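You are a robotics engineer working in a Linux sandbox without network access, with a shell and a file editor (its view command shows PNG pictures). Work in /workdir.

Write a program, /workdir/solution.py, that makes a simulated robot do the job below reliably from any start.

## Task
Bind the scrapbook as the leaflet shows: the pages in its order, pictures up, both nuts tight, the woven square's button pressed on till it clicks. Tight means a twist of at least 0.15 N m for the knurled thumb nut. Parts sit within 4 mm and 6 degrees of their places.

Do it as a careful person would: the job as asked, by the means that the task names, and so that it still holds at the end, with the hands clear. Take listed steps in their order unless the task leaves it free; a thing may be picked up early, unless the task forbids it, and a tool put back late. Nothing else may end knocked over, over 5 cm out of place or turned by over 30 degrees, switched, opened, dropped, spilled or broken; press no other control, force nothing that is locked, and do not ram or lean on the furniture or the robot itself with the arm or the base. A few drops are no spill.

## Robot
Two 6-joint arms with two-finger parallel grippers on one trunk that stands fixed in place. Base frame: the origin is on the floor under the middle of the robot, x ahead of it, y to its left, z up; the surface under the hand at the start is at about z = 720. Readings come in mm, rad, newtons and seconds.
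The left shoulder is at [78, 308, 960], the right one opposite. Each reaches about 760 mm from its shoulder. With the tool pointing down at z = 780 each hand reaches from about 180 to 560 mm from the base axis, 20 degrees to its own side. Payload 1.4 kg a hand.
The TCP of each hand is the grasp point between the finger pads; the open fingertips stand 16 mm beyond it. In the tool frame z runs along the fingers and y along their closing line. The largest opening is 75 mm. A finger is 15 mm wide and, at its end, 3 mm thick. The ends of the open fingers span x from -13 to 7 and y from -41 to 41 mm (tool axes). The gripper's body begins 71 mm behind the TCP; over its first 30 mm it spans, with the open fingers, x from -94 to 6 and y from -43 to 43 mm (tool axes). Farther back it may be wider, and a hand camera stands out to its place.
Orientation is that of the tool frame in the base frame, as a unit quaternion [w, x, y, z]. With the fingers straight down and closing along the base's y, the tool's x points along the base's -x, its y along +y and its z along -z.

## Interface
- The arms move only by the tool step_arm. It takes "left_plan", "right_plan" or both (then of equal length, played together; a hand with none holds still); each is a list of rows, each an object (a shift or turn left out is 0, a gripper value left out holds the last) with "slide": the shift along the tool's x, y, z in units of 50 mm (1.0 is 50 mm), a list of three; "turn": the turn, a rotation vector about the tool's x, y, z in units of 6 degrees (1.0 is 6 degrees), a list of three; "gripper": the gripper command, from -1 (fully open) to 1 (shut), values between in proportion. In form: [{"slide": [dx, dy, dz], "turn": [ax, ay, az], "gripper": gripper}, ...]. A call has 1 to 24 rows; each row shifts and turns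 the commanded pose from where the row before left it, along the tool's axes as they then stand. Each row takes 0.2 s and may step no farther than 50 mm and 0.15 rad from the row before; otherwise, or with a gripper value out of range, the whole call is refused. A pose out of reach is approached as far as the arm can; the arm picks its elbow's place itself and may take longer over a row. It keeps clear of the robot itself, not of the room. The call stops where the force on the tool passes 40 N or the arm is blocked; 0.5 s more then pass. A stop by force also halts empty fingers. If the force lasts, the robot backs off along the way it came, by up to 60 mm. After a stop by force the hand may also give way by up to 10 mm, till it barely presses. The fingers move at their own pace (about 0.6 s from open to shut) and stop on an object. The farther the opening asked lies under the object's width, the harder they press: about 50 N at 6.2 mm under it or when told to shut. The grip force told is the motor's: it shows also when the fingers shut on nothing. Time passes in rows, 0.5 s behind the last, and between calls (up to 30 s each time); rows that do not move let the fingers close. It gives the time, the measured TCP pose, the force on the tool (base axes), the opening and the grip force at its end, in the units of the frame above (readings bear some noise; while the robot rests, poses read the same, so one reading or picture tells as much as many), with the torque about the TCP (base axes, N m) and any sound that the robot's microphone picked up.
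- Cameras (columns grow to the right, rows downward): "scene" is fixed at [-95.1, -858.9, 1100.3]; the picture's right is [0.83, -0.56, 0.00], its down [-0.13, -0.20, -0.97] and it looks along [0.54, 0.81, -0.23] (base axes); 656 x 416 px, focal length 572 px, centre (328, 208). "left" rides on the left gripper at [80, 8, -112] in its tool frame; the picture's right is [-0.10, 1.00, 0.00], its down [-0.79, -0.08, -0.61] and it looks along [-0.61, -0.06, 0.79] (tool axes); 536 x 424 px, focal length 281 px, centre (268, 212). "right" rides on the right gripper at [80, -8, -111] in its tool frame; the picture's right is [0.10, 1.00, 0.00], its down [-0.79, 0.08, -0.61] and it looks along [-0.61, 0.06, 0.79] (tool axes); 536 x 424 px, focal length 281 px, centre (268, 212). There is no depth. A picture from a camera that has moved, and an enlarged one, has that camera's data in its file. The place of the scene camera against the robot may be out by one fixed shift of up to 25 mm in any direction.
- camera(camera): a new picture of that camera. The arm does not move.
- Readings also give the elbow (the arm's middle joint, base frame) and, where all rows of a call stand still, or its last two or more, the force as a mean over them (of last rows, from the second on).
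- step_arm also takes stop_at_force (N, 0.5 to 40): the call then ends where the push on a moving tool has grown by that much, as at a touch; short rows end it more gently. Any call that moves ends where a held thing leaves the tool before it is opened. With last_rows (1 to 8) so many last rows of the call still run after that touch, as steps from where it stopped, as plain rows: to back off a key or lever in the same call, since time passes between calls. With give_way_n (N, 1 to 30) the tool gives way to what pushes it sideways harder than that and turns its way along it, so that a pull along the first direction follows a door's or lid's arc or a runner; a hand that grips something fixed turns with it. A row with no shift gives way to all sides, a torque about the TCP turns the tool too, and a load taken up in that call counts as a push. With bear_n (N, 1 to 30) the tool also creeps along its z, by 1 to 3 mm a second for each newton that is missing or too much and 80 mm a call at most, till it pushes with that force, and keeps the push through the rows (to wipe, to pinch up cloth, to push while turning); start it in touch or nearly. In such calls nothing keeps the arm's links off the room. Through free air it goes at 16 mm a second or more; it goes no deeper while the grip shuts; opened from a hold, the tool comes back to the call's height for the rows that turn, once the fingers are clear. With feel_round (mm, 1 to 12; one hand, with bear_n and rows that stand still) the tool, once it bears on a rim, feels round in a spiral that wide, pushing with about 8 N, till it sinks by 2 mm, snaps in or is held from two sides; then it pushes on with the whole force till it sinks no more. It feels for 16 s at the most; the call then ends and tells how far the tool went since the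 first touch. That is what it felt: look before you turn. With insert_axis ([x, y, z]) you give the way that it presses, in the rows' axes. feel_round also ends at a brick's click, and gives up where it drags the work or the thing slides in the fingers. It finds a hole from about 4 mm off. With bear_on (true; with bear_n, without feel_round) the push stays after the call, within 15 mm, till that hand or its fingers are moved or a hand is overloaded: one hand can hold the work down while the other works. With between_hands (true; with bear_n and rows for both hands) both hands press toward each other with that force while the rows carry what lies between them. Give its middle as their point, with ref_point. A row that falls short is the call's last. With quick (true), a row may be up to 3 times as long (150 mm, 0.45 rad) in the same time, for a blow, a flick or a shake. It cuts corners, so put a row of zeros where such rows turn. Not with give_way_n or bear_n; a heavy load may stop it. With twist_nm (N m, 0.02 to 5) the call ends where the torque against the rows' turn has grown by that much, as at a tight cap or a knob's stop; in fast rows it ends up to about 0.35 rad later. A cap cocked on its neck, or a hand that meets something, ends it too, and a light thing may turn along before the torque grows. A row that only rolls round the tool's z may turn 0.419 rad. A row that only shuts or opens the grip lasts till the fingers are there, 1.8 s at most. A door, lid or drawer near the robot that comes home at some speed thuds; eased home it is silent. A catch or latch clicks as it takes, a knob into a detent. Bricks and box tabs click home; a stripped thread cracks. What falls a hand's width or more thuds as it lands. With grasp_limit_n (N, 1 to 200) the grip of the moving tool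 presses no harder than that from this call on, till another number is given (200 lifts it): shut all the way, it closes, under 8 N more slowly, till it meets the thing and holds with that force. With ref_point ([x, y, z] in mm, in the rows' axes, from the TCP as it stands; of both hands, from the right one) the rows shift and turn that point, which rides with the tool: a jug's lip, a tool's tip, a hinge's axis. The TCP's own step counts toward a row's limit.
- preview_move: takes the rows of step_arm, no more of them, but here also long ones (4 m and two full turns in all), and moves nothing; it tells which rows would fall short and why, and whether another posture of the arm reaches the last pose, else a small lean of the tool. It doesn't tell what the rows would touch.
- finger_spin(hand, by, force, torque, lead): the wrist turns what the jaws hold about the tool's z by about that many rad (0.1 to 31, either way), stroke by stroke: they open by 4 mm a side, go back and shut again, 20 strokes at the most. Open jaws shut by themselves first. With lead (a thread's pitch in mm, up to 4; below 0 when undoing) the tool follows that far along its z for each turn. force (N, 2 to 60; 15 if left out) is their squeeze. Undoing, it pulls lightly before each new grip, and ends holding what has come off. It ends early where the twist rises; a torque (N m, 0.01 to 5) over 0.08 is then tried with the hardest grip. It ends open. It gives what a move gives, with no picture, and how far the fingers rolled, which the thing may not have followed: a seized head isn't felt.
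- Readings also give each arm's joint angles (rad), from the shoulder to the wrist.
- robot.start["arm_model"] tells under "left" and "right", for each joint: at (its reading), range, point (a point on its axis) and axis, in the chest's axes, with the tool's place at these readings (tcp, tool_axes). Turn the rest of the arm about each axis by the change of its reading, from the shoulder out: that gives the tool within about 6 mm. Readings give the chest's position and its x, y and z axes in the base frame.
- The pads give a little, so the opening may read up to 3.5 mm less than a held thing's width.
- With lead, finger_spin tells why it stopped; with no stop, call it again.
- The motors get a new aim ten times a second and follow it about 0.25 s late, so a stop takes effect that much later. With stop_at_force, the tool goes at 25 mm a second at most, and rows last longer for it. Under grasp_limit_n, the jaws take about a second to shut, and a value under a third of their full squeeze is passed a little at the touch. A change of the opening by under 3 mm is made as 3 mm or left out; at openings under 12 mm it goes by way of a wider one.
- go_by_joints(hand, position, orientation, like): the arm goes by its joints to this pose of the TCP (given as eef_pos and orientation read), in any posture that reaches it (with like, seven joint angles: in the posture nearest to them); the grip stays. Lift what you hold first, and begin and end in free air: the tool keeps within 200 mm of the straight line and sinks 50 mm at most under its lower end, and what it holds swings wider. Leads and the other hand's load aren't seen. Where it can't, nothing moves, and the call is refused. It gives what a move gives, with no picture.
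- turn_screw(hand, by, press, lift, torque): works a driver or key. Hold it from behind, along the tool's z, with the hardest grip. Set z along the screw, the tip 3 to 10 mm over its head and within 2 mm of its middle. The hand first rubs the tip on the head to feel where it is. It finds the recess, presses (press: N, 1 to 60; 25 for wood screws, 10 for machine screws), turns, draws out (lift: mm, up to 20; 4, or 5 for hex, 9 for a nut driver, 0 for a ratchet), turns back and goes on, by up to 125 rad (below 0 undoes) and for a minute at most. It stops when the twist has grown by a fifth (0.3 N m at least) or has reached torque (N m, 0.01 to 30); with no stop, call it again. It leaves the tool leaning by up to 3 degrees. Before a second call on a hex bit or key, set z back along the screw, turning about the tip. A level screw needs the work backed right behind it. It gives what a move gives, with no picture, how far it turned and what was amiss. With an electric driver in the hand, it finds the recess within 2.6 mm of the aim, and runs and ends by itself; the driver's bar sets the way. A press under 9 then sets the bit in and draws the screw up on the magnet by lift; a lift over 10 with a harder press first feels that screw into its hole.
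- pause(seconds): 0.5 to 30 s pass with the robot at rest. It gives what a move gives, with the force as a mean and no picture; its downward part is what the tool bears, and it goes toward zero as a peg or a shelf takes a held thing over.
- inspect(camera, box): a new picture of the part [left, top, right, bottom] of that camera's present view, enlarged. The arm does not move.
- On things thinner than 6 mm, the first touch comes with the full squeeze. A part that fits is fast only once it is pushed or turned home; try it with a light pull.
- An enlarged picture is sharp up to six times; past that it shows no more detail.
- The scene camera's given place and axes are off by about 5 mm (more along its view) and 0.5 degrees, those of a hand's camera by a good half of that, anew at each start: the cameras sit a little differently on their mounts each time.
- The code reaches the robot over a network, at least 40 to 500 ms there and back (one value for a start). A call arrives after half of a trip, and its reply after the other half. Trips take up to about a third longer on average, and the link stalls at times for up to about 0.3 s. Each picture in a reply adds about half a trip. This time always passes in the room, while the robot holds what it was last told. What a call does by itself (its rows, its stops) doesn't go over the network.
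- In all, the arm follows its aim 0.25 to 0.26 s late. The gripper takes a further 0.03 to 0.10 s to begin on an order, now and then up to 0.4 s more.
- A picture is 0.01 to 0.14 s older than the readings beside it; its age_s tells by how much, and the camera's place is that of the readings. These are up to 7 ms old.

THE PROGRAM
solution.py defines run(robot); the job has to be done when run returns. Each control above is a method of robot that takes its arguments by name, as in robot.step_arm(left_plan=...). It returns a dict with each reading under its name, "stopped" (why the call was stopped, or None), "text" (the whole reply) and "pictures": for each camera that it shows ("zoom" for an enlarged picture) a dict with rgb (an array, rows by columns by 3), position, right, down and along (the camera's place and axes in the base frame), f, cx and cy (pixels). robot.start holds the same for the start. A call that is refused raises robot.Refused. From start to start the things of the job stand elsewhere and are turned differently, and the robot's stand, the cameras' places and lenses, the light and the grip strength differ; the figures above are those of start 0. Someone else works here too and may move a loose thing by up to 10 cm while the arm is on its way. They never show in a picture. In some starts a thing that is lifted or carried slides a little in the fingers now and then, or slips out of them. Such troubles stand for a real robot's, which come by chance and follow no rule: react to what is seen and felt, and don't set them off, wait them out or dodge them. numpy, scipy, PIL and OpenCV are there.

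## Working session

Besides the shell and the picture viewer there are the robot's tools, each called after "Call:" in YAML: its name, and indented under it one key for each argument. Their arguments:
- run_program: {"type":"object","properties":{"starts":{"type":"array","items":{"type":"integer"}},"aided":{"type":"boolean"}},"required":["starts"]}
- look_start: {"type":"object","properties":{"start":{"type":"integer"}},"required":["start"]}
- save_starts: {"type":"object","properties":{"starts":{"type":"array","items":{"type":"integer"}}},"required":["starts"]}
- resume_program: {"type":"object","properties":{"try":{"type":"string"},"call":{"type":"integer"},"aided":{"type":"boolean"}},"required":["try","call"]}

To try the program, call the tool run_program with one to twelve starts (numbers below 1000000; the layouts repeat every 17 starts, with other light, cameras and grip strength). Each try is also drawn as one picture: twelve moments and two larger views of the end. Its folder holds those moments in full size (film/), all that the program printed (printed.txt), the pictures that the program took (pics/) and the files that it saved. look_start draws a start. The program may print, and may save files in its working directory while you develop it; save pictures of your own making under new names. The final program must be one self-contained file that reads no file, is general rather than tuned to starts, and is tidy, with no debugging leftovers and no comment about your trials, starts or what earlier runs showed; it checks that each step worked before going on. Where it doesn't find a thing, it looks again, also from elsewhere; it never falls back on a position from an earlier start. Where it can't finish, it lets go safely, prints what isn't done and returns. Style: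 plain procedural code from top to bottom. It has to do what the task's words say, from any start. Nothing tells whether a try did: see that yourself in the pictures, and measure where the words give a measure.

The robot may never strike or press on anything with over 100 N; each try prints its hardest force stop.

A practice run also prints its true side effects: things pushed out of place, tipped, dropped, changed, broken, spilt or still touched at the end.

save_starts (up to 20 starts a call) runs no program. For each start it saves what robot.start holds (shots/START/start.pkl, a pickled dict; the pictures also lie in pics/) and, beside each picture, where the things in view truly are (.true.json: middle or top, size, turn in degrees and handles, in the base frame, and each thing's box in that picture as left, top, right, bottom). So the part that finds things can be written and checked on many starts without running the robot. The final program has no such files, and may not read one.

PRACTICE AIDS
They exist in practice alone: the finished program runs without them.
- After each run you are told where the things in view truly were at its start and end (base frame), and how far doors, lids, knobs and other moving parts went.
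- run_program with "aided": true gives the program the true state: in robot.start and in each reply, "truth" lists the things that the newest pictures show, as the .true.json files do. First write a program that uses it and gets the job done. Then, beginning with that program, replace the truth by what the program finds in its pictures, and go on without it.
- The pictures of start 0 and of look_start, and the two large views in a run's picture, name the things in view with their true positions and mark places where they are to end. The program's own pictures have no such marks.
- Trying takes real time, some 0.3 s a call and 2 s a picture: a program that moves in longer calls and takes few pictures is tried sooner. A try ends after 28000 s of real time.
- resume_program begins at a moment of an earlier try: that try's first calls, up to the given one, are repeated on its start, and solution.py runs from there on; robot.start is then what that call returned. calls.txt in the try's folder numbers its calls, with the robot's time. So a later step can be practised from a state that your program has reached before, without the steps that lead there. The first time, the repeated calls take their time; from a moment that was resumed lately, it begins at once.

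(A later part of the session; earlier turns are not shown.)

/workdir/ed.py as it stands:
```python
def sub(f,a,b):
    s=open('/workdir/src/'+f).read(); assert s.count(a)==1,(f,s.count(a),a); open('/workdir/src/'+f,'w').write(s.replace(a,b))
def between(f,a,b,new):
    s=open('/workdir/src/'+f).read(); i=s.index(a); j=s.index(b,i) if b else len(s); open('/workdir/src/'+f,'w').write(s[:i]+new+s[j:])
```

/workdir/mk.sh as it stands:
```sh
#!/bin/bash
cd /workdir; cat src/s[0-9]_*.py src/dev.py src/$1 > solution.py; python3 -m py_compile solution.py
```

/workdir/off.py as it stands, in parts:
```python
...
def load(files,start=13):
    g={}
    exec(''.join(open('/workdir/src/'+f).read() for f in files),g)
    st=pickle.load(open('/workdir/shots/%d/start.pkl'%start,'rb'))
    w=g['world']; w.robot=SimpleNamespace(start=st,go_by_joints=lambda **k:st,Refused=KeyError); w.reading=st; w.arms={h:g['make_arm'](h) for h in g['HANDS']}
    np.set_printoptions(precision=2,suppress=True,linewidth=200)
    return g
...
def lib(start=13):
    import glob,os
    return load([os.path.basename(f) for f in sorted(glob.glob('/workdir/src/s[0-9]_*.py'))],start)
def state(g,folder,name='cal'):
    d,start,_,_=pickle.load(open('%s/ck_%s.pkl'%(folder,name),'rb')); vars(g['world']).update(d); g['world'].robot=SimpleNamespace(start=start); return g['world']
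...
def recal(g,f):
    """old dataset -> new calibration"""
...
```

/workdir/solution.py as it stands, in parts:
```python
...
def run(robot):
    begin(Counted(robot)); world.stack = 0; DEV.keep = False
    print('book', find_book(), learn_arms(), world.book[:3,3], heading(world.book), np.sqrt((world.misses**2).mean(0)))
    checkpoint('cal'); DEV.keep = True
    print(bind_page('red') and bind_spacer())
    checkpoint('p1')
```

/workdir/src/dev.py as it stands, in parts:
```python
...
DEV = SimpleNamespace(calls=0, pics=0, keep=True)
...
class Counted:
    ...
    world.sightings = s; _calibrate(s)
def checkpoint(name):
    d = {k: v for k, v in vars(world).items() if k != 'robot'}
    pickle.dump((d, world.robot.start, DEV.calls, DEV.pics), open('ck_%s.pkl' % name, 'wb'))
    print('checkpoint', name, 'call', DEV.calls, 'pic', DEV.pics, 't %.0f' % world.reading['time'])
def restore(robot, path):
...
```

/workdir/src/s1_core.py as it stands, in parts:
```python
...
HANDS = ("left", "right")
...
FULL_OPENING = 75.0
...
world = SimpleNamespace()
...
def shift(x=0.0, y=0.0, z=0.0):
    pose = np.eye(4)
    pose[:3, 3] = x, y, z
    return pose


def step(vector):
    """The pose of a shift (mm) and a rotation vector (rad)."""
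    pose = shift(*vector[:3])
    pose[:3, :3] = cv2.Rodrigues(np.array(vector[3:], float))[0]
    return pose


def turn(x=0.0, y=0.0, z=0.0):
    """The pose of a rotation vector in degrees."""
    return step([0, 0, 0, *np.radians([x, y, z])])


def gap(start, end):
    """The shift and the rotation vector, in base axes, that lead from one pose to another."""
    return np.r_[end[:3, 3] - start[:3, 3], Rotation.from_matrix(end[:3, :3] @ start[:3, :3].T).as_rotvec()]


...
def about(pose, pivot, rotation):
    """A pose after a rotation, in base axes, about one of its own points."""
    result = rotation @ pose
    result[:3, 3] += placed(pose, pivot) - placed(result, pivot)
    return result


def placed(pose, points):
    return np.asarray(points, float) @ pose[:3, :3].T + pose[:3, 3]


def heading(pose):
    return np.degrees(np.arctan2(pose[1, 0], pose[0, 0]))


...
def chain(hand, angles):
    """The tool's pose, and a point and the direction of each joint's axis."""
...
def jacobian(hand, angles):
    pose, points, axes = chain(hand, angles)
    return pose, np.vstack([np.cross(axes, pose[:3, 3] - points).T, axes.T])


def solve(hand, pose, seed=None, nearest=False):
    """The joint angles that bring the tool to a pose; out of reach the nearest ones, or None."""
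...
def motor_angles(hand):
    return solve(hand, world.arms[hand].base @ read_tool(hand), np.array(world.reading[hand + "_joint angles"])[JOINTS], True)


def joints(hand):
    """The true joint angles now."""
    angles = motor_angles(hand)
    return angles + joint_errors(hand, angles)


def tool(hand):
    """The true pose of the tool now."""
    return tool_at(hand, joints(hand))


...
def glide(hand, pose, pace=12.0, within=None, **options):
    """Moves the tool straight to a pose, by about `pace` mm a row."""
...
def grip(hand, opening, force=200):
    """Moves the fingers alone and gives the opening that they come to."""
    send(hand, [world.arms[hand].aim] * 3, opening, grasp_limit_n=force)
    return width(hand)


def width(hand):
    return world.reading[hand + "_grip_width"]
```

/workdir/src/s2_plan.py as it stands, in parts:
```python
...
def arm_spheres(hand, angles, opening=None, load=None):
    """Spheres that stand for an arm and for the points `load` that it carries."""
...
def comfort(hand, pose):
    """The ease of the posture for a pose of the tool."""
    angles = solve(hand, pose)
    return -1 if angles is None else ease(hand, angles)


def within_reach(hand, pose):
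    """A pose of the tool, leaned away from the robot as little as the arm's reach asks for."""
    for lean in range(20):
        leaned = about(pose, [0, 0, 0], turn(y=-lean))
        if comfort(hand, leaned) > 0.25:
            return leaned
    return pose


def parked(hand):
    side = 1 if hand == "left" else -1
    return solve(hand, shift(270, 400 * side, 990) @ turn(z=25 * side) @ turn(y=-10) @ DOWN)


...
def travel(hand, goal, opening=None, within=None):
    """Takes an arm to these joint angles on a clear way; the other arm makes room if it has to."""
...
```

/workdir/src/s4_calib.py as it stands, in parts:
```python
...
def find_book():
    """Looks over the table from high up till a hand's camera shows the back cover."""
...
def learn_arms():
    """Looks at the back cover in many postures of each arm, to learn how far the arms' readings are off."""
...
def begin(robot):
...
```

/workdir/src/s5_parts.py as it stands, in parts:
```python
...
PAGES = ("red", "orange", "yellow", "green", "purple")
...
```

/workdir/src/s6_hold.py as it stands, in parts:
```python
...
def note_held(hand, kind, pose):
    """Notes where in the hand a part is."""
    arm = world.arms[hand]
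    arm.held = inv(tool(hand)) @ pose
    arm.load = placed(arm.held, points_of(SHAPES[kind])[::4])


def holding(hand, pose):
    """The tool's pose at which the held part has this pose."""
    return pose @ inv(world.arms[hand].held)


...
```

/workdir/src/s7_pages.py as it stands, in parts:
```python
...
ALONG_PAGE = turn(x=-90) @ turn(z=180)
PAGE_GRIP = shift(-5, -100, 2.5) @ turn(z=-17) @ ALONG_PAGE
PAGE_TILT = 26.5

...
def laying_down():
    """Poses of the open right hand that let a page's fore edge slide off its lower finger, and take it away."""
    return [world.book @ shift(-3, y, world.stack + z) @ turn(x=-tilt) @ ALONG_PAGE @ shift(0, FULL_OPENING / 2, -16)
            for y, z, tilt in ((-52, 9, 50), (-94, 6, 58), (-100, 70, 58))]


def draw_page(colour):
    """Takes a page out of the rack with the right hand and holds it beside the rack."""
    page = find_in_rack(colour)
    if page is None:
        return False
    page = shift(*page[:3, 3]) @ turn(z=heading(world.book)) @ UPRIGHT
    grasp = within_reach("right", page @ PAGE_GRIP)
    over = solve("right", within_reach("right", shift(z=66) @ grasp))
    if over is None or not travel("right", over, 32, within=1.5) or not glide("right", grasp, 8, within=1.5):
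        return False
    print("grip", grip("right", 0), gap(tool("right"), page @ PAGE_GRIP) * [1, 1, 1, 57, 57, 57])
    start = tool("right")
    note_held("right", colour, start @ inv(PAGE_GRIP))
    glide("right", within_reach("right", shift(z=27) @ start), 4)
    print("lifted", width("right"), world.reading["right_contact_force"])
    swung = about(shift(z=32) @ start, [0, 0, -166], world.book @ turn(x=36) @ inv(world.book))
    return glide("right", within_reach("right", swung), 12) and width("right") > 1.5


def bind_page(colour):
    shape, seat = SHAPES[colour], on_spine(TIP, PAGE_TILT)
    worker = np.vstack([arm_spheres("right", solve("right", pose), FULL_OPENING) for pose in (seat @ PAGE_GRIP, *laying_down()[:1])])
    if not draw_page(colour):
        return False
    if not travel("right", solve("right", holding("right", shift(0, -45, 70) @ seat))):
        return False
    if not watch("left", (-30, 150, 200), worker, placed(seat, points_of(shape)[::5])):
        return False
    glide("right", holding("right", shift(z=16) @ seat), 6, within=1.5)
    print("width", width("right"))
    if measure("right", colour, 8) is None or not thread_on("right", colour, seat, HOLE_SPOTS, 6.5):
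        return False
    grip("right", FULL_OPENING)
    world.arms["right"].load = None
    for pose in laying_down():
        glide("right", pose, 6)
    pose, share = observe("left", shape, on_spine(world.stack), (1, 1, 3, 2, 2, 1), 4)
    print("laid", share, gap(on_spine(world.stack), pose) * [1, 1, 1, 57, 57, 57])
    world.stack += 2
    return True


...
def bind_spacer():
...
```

```bash
cd /workdir && cat > an14.py <<'E'
from off import *
import os
g=lib(); globals().update(g)
TR={0:(395,-133),12:(495,17),1:(345,-83),8:(445,-83),16:(495,-83)}
if not os.path.exists('/tmp/D2.pkl'):
    D=[]
    for s in (0,12,1,8):
        f='runs/016_start%d'%s; S=[]; g['calibrate']=lambda x:S.extend(x)
        try: recal(g,f)
        except Exception as e: pass
        D.append((s,g['world'].arms,S))
    w=state(g,'runs/019_start16'); D.append((16,w.arms,w.sightings)); print(w.errors.reshape(2,-1))
    w=state(g,'runs/019_start0'); D.append((0,w.arms,w.sightings))
    pickle.dump(D,open('/tmp/D2.pkl','wb'))
D=pickle.load(open('/tmp/D2.pkl','rb'))
def moments(h,q):
    pose,points,axes=chain(h,q)
    masses=np.array([(points[1]+points[2])/2,(points[2]+points[3])/2,placed(pose,[-30,0,-100])])
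    return np.array([np.cross(masses[min(max(i-1,0),2):]-points[i],[0,0,-0.012]).sum(0)@axes[i] for i in range(6)])
def fk(a,q,e):
    # e: 6x6 link errors (shift,rot) applied before each joint
    pose=np.eye(4)
    for i in range(6):
        O=shift(*a.points[i]); pose=pose@O@step(e[i])@step(np.r_[0,0,0,a.axes[i]*(q[i]-a.at[i])])@shift(*-a.points[i])
    return pose@a.tool
for name in sys.argv[1:]:
  out=[];X=[]
  for s,arms,SS in D:
   world.arms=arms
   for h in HANDS:
    a=arms[h]; a.base=np.eye(4); S=[x for x in SS if x[0]==h]; B=shift(*TR[s],738); M=[moments(h,x[1]) for x in S]; qm=np.mean([x[1] for x in S],0)
    n={'none':0,'base':6,'links':36,'len':2,'lenbase':8,'gain':6,'sin':12,'lenx':18,'rots':18}[name]
    def f(v):
        r=[]; e=v[15:]; L=np.zeros((6,6))
        if 'base' in name: L[0]=e[-6:]*[4,4,4,.01,.01,.01]
        if name=='links': L=e.reshape(6,6)*[1.5,1.5,1.5,.005,.005,.005]
        if name=='lenx': L[:,:3]=e.reshape(6,3)*3
        if name=='rots': L[:,3:]=e.reshape(6,3)*.01
        if name in('len','lenbase'):
            L[2,:3]=(a.points[2]-a.points[1])*.01*e[0]; L[3,:3]=(a.points[3]-a.points[2])*.01*e[1]
        for (hh,q,seen),m in zip(S,M):
            qq=q+v[:6]*.04+np.r_[0,v[6:9]*.003+[0,0,.004],0,0]*m
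            if name=='gain': qq=qq+e*.015*(q-qm)
            if name=='sin': qq=qq+.015*(e[:6]*np.sin(q)+e[6:]*np.cos(q))
            r.append(gap(B,fk(a,qq,L)@a.mount@step(v[9:15]*[2.5,2.5,2.5,.006,.006,.006])@seen)/[.7,.7,.7,.004,.004,.003])
        return np.r_[np.ravel(r),v]
    r=least_squares(f,np.zeros(15+n),ftol=1e-4,xtol=1e-4); J=r.jac; out.append(2*r.cost+np.linalg.slogdet(J.T@J)[1]); X.append(r.x)
  print(name,np.round(out),round(sum(out)))
  if name in('base','len'): print(np.array(X)[:,15:].T)
E
python3 an14.py none base len lenbase gain sin lenx rots links 2>&1 | grep -v '^runs'
```

```text
[[-0.02 -0.62  0.15 -1.23  0.45 -0.43  0.33 -0.26  0.21  0.46 -0.67  0.24  0.15  0.74  0.46  0.01  0.17  0.25  0.69  0.27  0.  ]
 [ 0.03 -0.58  0.11 -1.35 -0.33  0.49  0.36 -0.26  0.85 -0.03 -0.62 -0.9  -0.58 -0.07  0.06 -0.01 -0.17  0.47 -1.03  0.36  0.01]]
none [170. 342. 134. 143. 188. 148. 130. 158. 198. 405. 192. 399.] 2607
base [125. 136. 119. 119. 128. 112. 106. 119. 114. 143. 133. 123.] 1478
[[ 0.15  2.34  1.3   0.92  0.68 -0.75  1.7  -1.49 -2.96 -3.61  0.57  2.38]
 [ 0.53  1.5   0.23 -0.22 -1.31  0.1   0.38 -0.15 -0.43 -0.71  0.    1.39]
 [ 0.25 -0.18 -0.67  0.34  0.14  0.02 -0.38 -0.38  0.26  0.12 -0.16  0.  ]
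 [ 1.52 -0.02  0.33 -0.83  0.47 -0.7   0.97 -0.72  0.88 -1.13  1.59  0.01]
 [-1.11 -1.05 -0.85 -1.1  -0.75 -0.96 -1.07 -0.08  0.11  0.36 -1.3  -1.  ]
 [ 0.    0.13 -0.03 -0.07 -0.08 -0.02  0.03 -0.05 -0.02  0.01  0.01  0.14]]
len [171. 213. 128. 136. 162. 150. 128. 150. 196. 247. 190. 260.] 2131
[[-0.3   3.03  0.68  1.03  1.31  0.16  0.71 -0.75 -0.11 -2.85  0.76  3.3 ]
 [ 0.42  1.99  0.64  0.33  0.56 -0.41  0.05 -0.95 -1.32 -2.03 -0.18  1.08]]
lenbase [127. 136. 122. 121. 129. 113. 108. 120. 114. 143. 134. 126.] 1493
gain [178. 239. 137. 149. 176. 164. 139. 157. 205. 307. 201. 248.] 2298
sin [179. 239. 142. 154. 171. 168. 144. 159. 205. 307. 196. 250.] 2313
lenx [136. 145. 130. 137. 135. 123. 125. 120. 124. 158. 149. 147.] 1628
rots [130. 262. 141. 129. 163. 127. 132. 138. 152. 274. 142. 238.] 2028
links [132. 154. 131. 124. 139. 120. 122. 122. 134. 162. 140. 149.] 1630
```

```bash
cd /workdir
python3 - <<'E'
import ed
ed.between('s2_plan.py','def within_reach','def parked(','''def within_reach(hand, pose, pivot=(0, 0, 0), least=0.25):
    """A pose of the tool, leaned about one of its points as little as the arm's reach asks for."""
    for lean in np.arange(0, 20, 0.5):
        leaned = about(pose, pivot, turn(y=-lean))
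        if comfort(hand, leaned) > least:
            return leaned
    return pose


''')
ed.sub('s7_pages.py','PAGE_GRIP = shift(-5, -100, 2.5) @ turn(z=-17) @ ALONG_PAGE\n','PAGE_GRIPS = [shift(-5, -100, 2.5) @ turn(z=-lean) @ ALONG_PAGE for lean in (17, 8, 28)]\n')
ed.between('s7_pages.py','    grasp = within_reach','def bind_page','''    hold = max(PAGE_GRIPS, key=lambda hold: comfort("right", within_reach("right", page @ shift(z=25) @ hold)))
    foot = placed(inv(hold), [0, 0, 0])
    grasp = within_reach("right", page @ hold, foot, 0.1)
    over = solve("right", within_reach("right", shift(z=66) @ grasp))
    if over is None or not travel("right", over, 32, within=1.5) or not glide("right", grasp, 8, within=1.5):
        return False
    print("grip", grip("right", 0), gap(tool("right"), page @ hold) * [1, 1, 1, 57, 57, 57], joints("right"))
    start = tool("right")
    note_held("right", colour, start @ inv(hold))
    for rise in (14, 28, 42, 56, 70):
        glide("right", within_reach("right", shift(z=rise) @ start, foot, 0.05), 4)
        print("lifted", width("right"), world.reading["right_contact_force"], gap(start, tool("right"))[:3])
        if tool("right")[2, 3] > start[2, 3] + 24:
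            break
    else:
        return False
    swung = about(shift(z=4) @ tool("right"), [0, 0, -166], world.book @ turn(x=36) @ inv(world.book))
    return glide("right", within_reach("right", swung), 12) and width("right") > 1.5


''')
ed.between('s7_pages.py','    worker = np.vstack([arm_spheres("right"','    if not travel("right", solve("right", holding','''    if not draw_page(colour):
        return False
    worker = np.vstack([arm_spheres("right", solve("right", pose), FULL_OPENING)
                        for pose in (holding("right", seat), laying_down()[0])])
''')
ed.sub('dev.py','def checkpoint(','''DEV.log = []
_send = send
def send(hand, aims, opening=None, **options):
    ok = _send(hand, aims, opening, **options); r = world.reading; q = motor_angles(hand)
    if ok: DEV.log.append((hand, world.arms[hand].aim.copy(), q, jacobian(hand, q)[1], r[hand + '_contact_force'], r[hand + '_torque'], r['time']))
    return ok
def checkpoint(''')
ed.sub('dev.py',"    print('checkpoint'","    pickle.dump(DEV.log, open('log.pkl', 'wb'))\n    print('checkpoint'")
E
sed -i 's/world.stack = 0/world.stack = 1.5/' src/t_page.py
cat > src/t_page.py <<'E'
def run(robot):
    begin(Counted(robot)); world.stack = 1.5; DEV.keep = False
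    print('book', find_book(), learn_arms(), world.book[:3,3], heading(world.book))
    checkpoint('cal'); DEV.keep = True
    for c in PAGES:
        if not (bind_page(c) and bind_spacer()): break
        checkpoint(c)
    checkpoint('end')
E
./mk.sh t_page.py
```

```text
(no output)
```

Call:
run_program:
  starts: [16]

```text
start 16: the program ran to its end; ended at 457 s after 386 calls; force stops 0; side effects: sb spacer4 is still touched; picture: runs/020_start16/film.png
truly, at the start (base frame, mm): red scrapbook page middle [566.0, -308.0, 797.0], turned 180.0 degrees; spine spacer middle [535.0, 220.0, 735.0], turned -91.0 degrees; orange scrapbook page middle [398.0, -308.0, 797.0], turned 180.0 degrees; spine spacer middle [535.0, 176.0, 735.0], turned -90.0 degrees; yellow scrapbook page middle [482.0, -308.0, 797.0], turned 180.0 degrees; spine spacer middle [535.0, 132.0, 735.0], turned -89.0 degrees; green scrapbook page middle [524.0, -308.0, 797.0], turned -180.0 degrees; spine spacer middle [535.0, 88.0, 735.0], turned -91.0 degrees; purple scrapbook page middle [440.0, -308.0, 797.0], turned -180.0 degrees; spine spacer middle [535.0, 44.0, 735.0], turned -90.0 degrees; scrapbook front cover middle [605.0, -308.0, 792.0], turned 180.0 degrees; woven square middle [421.0, 204.0, 737.0], turned -85.0 degrees; wooden button middle [374.0, 70.0, 725.0], turned -138.0 degrees; knurled thumb nut middle [572.0, -48.0, 726.0], turned 68.0 degrees; yellow bead middle [380.0, -563.0, 727.0], turned 0.0 degrees; yellow bead middle [380.0, -613.0, 727.0], turned 0.0 degrees
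truly, at the end (base frame, mm): red scrapbook page middle [496.0, -91.0, 742.0], turned -90.0 degrees; spine spacer middle [535.0, 220.0, 735.0], turned -91.0 degrees; orange scrapbook page middle [496.0, -91.0, 747.0], turned -89.0 degrees; spine spacer middle [495.0, -32.0, 743.0], turned -90.0 degrees; yellow scrapbook page middle [482.0, -308.0, 797.0], turned 180.0 degrees; spine spacer middle [535.0, 132.0, 735.0], turned -89.0 degrees; green scrapbook page middle [523.0, -308.0, 797.0], turned -180.0 degrees; spine spacer middle [535.0, 88.0, 735.0], turned -91.0 degrees; purple scrapbook page middle [440.0, -308.0, 797.0], turned -180.0 degrees; spine spacer middle [496.0, -31.0, 778.0], turned -88.0 degrees; woven square middle [421.0, 204.0, 737.0], turned -85.0 degrees; wooden button middle [374.0, 70.0, 725.0], turned -138.0 degrees; knurled thumb nut middle [384.0, -134.0, 726.0], turned -119.0 degrees; knurled thumb nut middle [572.0, -48.0, 726.0], turned 68.0 degrees; scrapbook back cover middle [495.0, -83.0, 756.0], turned -90.0 degrees; scrapbook leaflet middle [739.0, -83.0, 853.0], turned -90.0 degrees
row 1: the arm would meet the other arm; short by 7.0 mm and 0.035 rad)']
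  seen 0.54 [ 0.81  1.94 39.71 -0.58 -0.26 -0.19] moved [-0.15  0.1  -0.17]
out of reach ['row 1 (row 1: the arm would meet the other arm; short by 6.0 mm and 0.035 rad)']
  seen 0.54 [ 0.87  1.9  39.68 -0.46 -0.27 -0.15] moved [ 0.06 -0.03 -0.03]
out of reach ['row 1 (row 1: the arm would meet the other arm; short by 7.0 mm and 0.035 rad)']
  seen 0.53 [ 0.9   1.83 39.79 -0.4  -0.27 -0.15] moved [ 0.13 -0.07  0.11]
out of reach ['row 2 (row 2: the arm would meet the other arm; short by 6.0 mm and 0.017 rad)']
  seen 0.57 [ 0.97  1.45 39.48 -0.37 -0.07  0.5 ] moved [0.72 0.79 0.29]
  down 5 [-3.8  3.5  0.5]
out of reach ['row 1 (row 1: the arm would meet the other arm; short by 10.0 mm and 0.035 rad)']
  seen 0.54 [ 1.    1.53 39.41 -0.47 -0.06  0.52] moved [ 0.03  0.18 -0.07]
out of reach ['row 1 (row 1: the arm would meet the other arm; short by 7.0 mm and 0.052 rad)']
  seen 0.52 [ 1.02  1.59 39.31 -0.43 -0.07  0.49] moved [ 0.02  0.05 -0.1 ]
out of reach ['row 1 (row 1: the arm would meet the other arm; short by 6.0 mm and 0.052 rad)']
  seen 0.54 [ 1.06  1.67 39.16 -0.51 -0.05  0.54] moved [ 0.04  0.08 -0.16]
out of reach ['row 1 (row 1: the arm would meet the other arm; short by 6.0 mm and 0.052 rad)']
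  seen 0.53 [ 0.99  1.7  39.35 -0.52 -0.1   0.44] moved [-0.06  0.03  0.29]
out of reach ['row 1 (row 1: the arm would meet the other arm; short by 8.0 mm and 0.017 rad)']
  seen 0.51 [ 1.01  1.03 39.72 -0.66 -0.16  0.41] moved [ 0.02 -0.57  0.38]
  down 6 [-3.1  3.   0.6]
out of reach ['row 1 (row 1: the arm would meet the other arm; short by 6.0 mm and 0.052 rad)']
  seen 0.54 [ 0.98  1.24 39.54 -0.5  -0.07  0.48] moved [-0.04  0.2  -0.18]
out of reach ['row 1 (row 1: the arm would meet the other arm; short by 7.0 mm and 0.052 rad)']
  seen 0.53 [ 1.03  1.3  39.46 -0.47 -0.08  0.47] moved [ 0.06  0.06 -0.09]
out of reach ['row 1 (row 1: the arm would meet the other arm; short by 7.0 mm and 0.052 rad)']
  seen 0.55 [ 1.04  1.49 39.3  -0.53 -0.12  0.54] moved [ 0.    0.19 -0.06]
out of reach ['row 1 (row 1: the arm would meet the other arm; short by 6.0 mm and 0.052 rad)']
  seen 0.56 [ 1.04  1.43 39.29 -0.54 -0.14  0.47] moved [ 0.   -0.06 -0.01]
out of reach ['row 2 (row 2: the arm would meet the other arm; short by 6.0 mm and 0.017 rad)']
  seen 0.54 [ 1.58  1.4  39.1  -0.1  -0.54  0.7 ] moved [-0.02  0.17  0.48]
  down 7 [-2.4  2.8  1.7]
checkpoint end call 386 pic 119 t 457
```

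```bash
cd /workdir; cat > an15.py <<'E'
from off import *
import glob
L=pickle.load(open(sorted(glob.glob('runs/*/log.pkl'))[-1],'rb'))
for h in('left','right'):
    E=np.array([a-q for hh,a,q,J,F,T,t in L if hh==h]); Tq=np.array([J.T@np.r_[np.array(F)/1000,T] for hh,a,q,J,F,T,t in L if hh==h])
    for i in range(6):
        c=np.polyfit(E[:,i],Tq[:,i],1); print(h,i,'k %.1f off %.2f res %.3f  e std %.4f'%(c[0],c[1],(Tq[:,i]-np.polyval(c,E[:,i])).std(),E[:,i].std()))
E
python3 an15.py
```

```text
left 0 k -27.8 off 0.04 res 0.390  e std 0.0052
left 1 k 0.0 off 0.08 res 0.611  e std 0.0168
left 2 k -27.7 off -0.07 res 0.753  e std 0.0157
left 3 k 10.3 off 0.08 res 0.609  e std 0.0146
left 4 k 0.6 off -0.00 res 0.120  e std 0.0112
left 5 k -6.2 off 0.01 res 0.084  e std 0.0075
right 0 k -19.9 off -0.04 res 0.429  e std 0.0035
right 1 k -8.4 off 0.17 res 0.488  e std 0.0148
right 2 k -31.8 off 0.14 res 0.597  e std 0.0118
right 3 k 12.4 off 0.10 res 0.507  e std 0.0099
right 4 k 1.7 off 0.05 res 0.223  e std 0.0065
right 5 k -3.4 off 0.00 res 0.090  e std 0.0060
```

```bash
cd /workdir && wc -l src/*.py && cat mk.sh && cat src/s1_core.py
```

```text
   44 src/dev.py
  283 src/s1_core.py
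  199 src/s2_plan.py
  235 src/s3_vision.py
  125 src/s4_calib.py
   71 src/s5_parts.py
  100 src/s6_hold.py
  100 src/s7_pages.py
   15 src/t_cal.py
   12 src/t_motion.py
    8 src/t_page.py
 1192 total
#!/bin/bash
cd /workdir; cat src/s[0-9]_*.py src/dev.py src/$1 > solution.py; python3 -m py_compile solution.py
"""Binds the scrapbook: pages and spacers, front cover, two nuts, woven square, button.

Lengths are in mm. Poses are 4 x 4 matrices in the base frame unless named otherwise. The book's frame
lies in the middle of the back cover's upper face, with y toward the spine and z up.
"""
from itertools import product
from types import SimpleNamespace

import cv2
import numpy as np
from numpy.linalg import inv, norm
from scipy.optimize import least_squares
from scipy.spatial.transform import Rotation

HANDS = ("left", "right")
OTHER = {"left": "right", "right": "left"}
JOINTS = [0, 1, 3, 4, 5, 6]
DOWN = np.diag([-1.0, 1.0, -1.0, 1.0])
FULL_OPENING = 75.0
FRICTION = np.array([0.005, 0.014, 0.007, 0.005, 0.009, 0.007])  # rad that a moving joint trails its aim
LEVER = np.array([450.0, 450.0, 350.0, 250.0, 200.0, 100.0])  # mm at the tool for a rad at the joint
STRAIGHT_ELBOW = 0.24

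world = SimpleNamespace()


# ---------------------------------------------------------------- geometry

def shift(x=0.0, y=0.0, z=0.0):
    pose = np.eye(4)
    pose[:3, 3] = x, y, z
    return pose


def step(vector):
    """The pose of a shift (mm) and a rotation vector (rad)."""
    pose = shift(*vector[:3])
    pose[:3, :3] = cv2.Rodrigues(np.array(vector[3:], float))[0]
    return pose


def turn(x=0.0, y=0.0, z=0.0):
    """The pose of a rotation vector in degrees."""
    return step([0, 0, 0, *np.radians([x, y, z])])


def gap(start, end):
    """The shift and the rotation vector, in base axes, that lead from one pose to another."""
    return np.r_[end[:3, 3] - start[:3, 3], Rotation.from_matrix(end[:3, :3] @ start[:3, :3].T).as_rotvec()]


def moved(pose, vector):
    """A pose after a shift and a turn about its own origin, both in base axes."""
    result = step(vector) @ pose
    result[:3, 3] = pose[:3, 3] + vector[:3]
    return result


def about(pose, pivot, rotation):
    """A pose after a rotation, in base axes, about one of its own points."""
    result = rotation @ pose
    result[:3, 3] += placed(pose, pivot) - placed(result, pivot)
    return result


def placed(pose, points):
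    return np.asarray(points, float) @ pose[:3, :3].T + pose[:3, 3]


def heading(pose):
    return np.degrees(np.arctan2(pose[1, 0], pose[0, 0]))


# ---------------------------------------------------------------- kinematics

def read_tool(hand):
    w, x, y, z = world.reading[hand + "_orientation"]
    pose = shift(*world.reading[hand + "_eef_pos"])
    pose[:3, :3] = Rotation.from_quat([x, y, z, w]).as_matrix()
    return pose


def read_camera(picture):
    pose = shift(*picture["position"])
    axes = np.column_stack([picture["right"], picture["down"], picture["along"]])
    pose[:3, :3] = Rotation.from_matrix(axes).as_matrix()
    return pose


def make_arm(hand):
    model = world.robot.start["arm_model"][hand]
    chest = np.array(world.robot.start["chest position"])
    axes = np.array(model["axis"])[JOINTS]
    tool = shift(*(chest + model["tcp"]))
    tool[:3, :3] = Rotation.from_matrix(np.array(model["tool_axes"]).T).as_matrix()
    at = np.array(model["at"])[JOINTS]
    return SimpleNamespace(
        at=at, limits=np.array(model["range"])[JOINTS], axes=axes / norm(axes, axis=1)[:, None],
        points=chest + np.array(model["point"])[JOINTS], tool=tool,
        mount=inv(tool) @ read_camera(world.robot.start["pictures"][hand]),
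        base=np.eye(4), offsets=np.zeros(6), give=np.zeros(3), lens=np.eye(4),
        aim=at.copy(), way=np.zeros(6), sag=np.zeros(6), friction=FRICTION.copy(),
        opening=FULL_OPENING, held=None, load=None, balance=np.ones(3))


def chain(hand, angles):
    """The tool's pose, and a point and the direction of each joint's axis."""
    arm = world.arms[hand]
    pose, link = arm.base, np.eye(4)
    points, axes = np.empty((6, 3)), np.empty((6, 3))
    for i in range(6):
        points[i] = pose[:3, :3] @ arm.points[i] + pose[:3, 3]
        axes[i] = pose[:3, :3] @ arm.axes[i]
        link[:3, :3] = cv2.Rodrigues(arm.axes[i] * (angles[i] - arm.at[i]))[0]
        link[:3, 3] = arm.points[i] - link[:3, :3] @ arm.points[i]
        pose = pose @ link
    return pose @ arm.tool, points, axes


def tool_at(hand, angles):
    return chain(hand, angles)[0]


def jacobian(hand, angles):
    pose, points, axes = chain(hand, angles)
    return pose, np.vstack([np.cross(axes, pose[:3, 3] - points).T, axes.T])


def solve(hand, pose, seed=None, nearest=False):
    """The joint angles that bring the tool to a pose; out of reach the nearest ones, or None."""
    arm = world.arms[hand]
    if seed is None:
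        toward = placed(pose, [-44, 0, -166]) - arm.points[0]
        seed = [np.arctan2(toward[1], toward[0]) * arm.axes[0, 2], 0.7, 1.6, 0.5, 1.57, 0.0]
    angles, weight = np.array(seed, float), np.array([1, 1, 1, 200, 200, 200.0])
    for _ in range(30):
        now, slope = jacobian(hand, angles)
        error, slope = gap(now, pose) * weight, slope * weight[:, None]
        if norm(error) < 0.02:
            return angles
        change = np.linalg.solve(slope.T @ slope + 20 * np.eye(6), slope.T @ error)
        angles = angles + change * min(1, 0.5 / np.abs(change).max())
        angles[2] = max(angles[2], STRAIGHT_ELBOW + 0.1)
    return angles if nearest else None


def joint_errors(hand, angles):
    """How far the joints truly stand from their readings: fixed offsets, and give under the arm's weight."""
    arm = world.arms[hand]
    pose, points, axes = chain(hand, angles)
    masses = np.array([(points[1] + points[2]) / 2, (points[2] + points[3]) / 2, placed(pose, [-44, 0, -150])])
    moments = [np.cross(masses[i:] - points[i + 1], [0, 0, -0.012]).sum(0) @ axes[i + 1] for i in range(3)]
    return arm.offsets + np.r_[0, arm.give * moments, 0, 0]


def motor_angles(hand):
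    return solve(hand, world.arms[hand].base @ read_tool(hand), np.array(world.reading[hand + "_joint angles"])[JOINTS], True)


def joints(hand):
    """The true joint angles now."""
    angles = motor_angles(hand)
    return angles + joint_errors(hand, angles)


def tool(hand):
    """The true pose of the tool now."""
    return tool_at(hand, joints(hand))


def as_read(hand, angles):
    """The readings at which the joints truly stand at these angles."""
    return angles - joint_errors(hand, angles - joint_errors(hand, angles))


# ---------------------------------------------------------------- moving

def aim_here(hand):
    """Makes the present pose the commanded one, from which later rows count."""
    reading = world.reading
    world.arms[hand].aim = motor_angles(hand)
    try:
        world.reading = world.robot.go_by_joints(hand=hand, position=reading[hand + "_eef_pos"],
                                                 orientation=reading[hand + "_orientation"],
                                                 like=reading[hand + "_joint angles"])
    except world.robot.Refused:
        pass


def send(hand, aims, opening=None, **options):
    """Plays motor aims as rows. False if the robot stopped the move."""
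    arm = world.arms[hand]
    rows, reached = [], []
    before = arm.aim
    for aim in np.clip(aims, arm.limits[:, 0] + 0.015, arm.limits[:, 1] - 0.015):
        size = gap(tool_at(hand, before), tool_at(hand, aim))
        parts = int(max(norm(size[:3]) / 45, norm(size[3:]) / 0.135)) + 1
        for part in np.linspace(before, aim, parts + 1)[1:]:
            change = gap(np.eye(4), inv(tool_at(hand, before)) @ tool_at(hand, part))
            rows.append({"slide": list(change[:3] / 50), "turn": list(np.degrees(change[3:]) / 6)})
            reached.append(part)
            before = part
    if opening is not None:
        rows[0]["gripper"] = 1 - 2 * opening / FULL_OPENING
        arm.opening = opening
    for first in range(0, len(rows), 24):
        world.reading = world.robot.step_arm(**{hand + "_plan": rows[first:first + 24]}, **options)
        if world.reading["stopped"]:
            print("stopped:", world.reading["stopped"])
            for name in HANDS:
                world.arms[name].aim = motor_angles(name)
            return False
        if any("out of reach" in name for name in world.reading):
            print("out of reach", [v for k, v in world.reading.items() if "out of reach" in k])
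            aim_here(hand)
            return False
        arm.aim = reached[first:first + 24][-1]
    return True


def follow(hand, path, **options):
    """Runs through true joint angles. A moving joint's aim leads it by what friction holds it back."""
    arm = world.arms[hand]
    aims, before, arm.way = [], joints(hand), np.zeros(6)
    for angles in path:
        moving = np.abs(angles - before) * LEVER > 0.25
        arm.way = np.where(moving, np.sign(angles - before), arm.way)
        before = np.where(moving, angles, before)
        aims.append(as_read(hand, before) + arm.sag + arm.way * arm.friction)
    return send(hand, aims, **options)


def settle(hand, angles, within, rounds=5):
    """Nudges the joints in free air till the tool is within so many mm of their pose, and learns their friction."""
    arm = world.arms[hand]
    for left in range(rounds, -1, -1):
        now = joints(hand)
        error = np.clip(angles - now, -0.01, 0.01) * np.abs(arm.way)
        arm.friction = np.clip(arm.friction + 0.15 * arm.way * error, 0.4 * FRICTION, 2.5 * FRICTION)
        arm.sag = np.clip(arm.sag + 0.25 * error, -0.025, 0.025)
        miss = gap(tool_at(hand, now), tool_at(hand, angles))
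        if max(norm(miss[:3]), 100 * norm(miss[3:])) < within or not left or not follow(hand, [angles]):
            return


def eased(count):
    """Shares of a way, one a row, that start and end gently."""
    share = np.arange(1, count + 1) / count
    return 0.35 * share + 0.65 * (1 - np.cos(np.pi * share)) / 2


def line(hand, start, pose, pace):
    """Joint angles along the straight way from the angles `start` to a pose, or None."""
    begin = tool_at(hand, start)
    way = gap(begin, pose)
    path = [start]
    for share in eased(int(max(norm(way[:3]), 250 * norm(way[3:])) / pace) + 1):
        path.append(solve(hand, moved(begin, way * share), path[-1]))
        if path[-1] is None:
            return None
    return path[1:]


def glide(hand, pose, pace=12.0, within=None, **options):
    """Moves the tool straight to a pose, by about `pace` mm a row."""
    path = line(hand, joints(hand), pose, pace)
    if path is None or not follow(hand, path, **options):
        return False
    if within:
        settle(hand, path[-1], within)
    return True


def grip(hand, opening, force=200):
    """Moves the fingers alone and gives the opening that they come to."""
    send(hand, [world.arms[hand].aim] * 3, opening, grasp_limit_n=force)
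    return width(hand)


def width(hand):
    return world.reading[hand + "_grip_width"]
```

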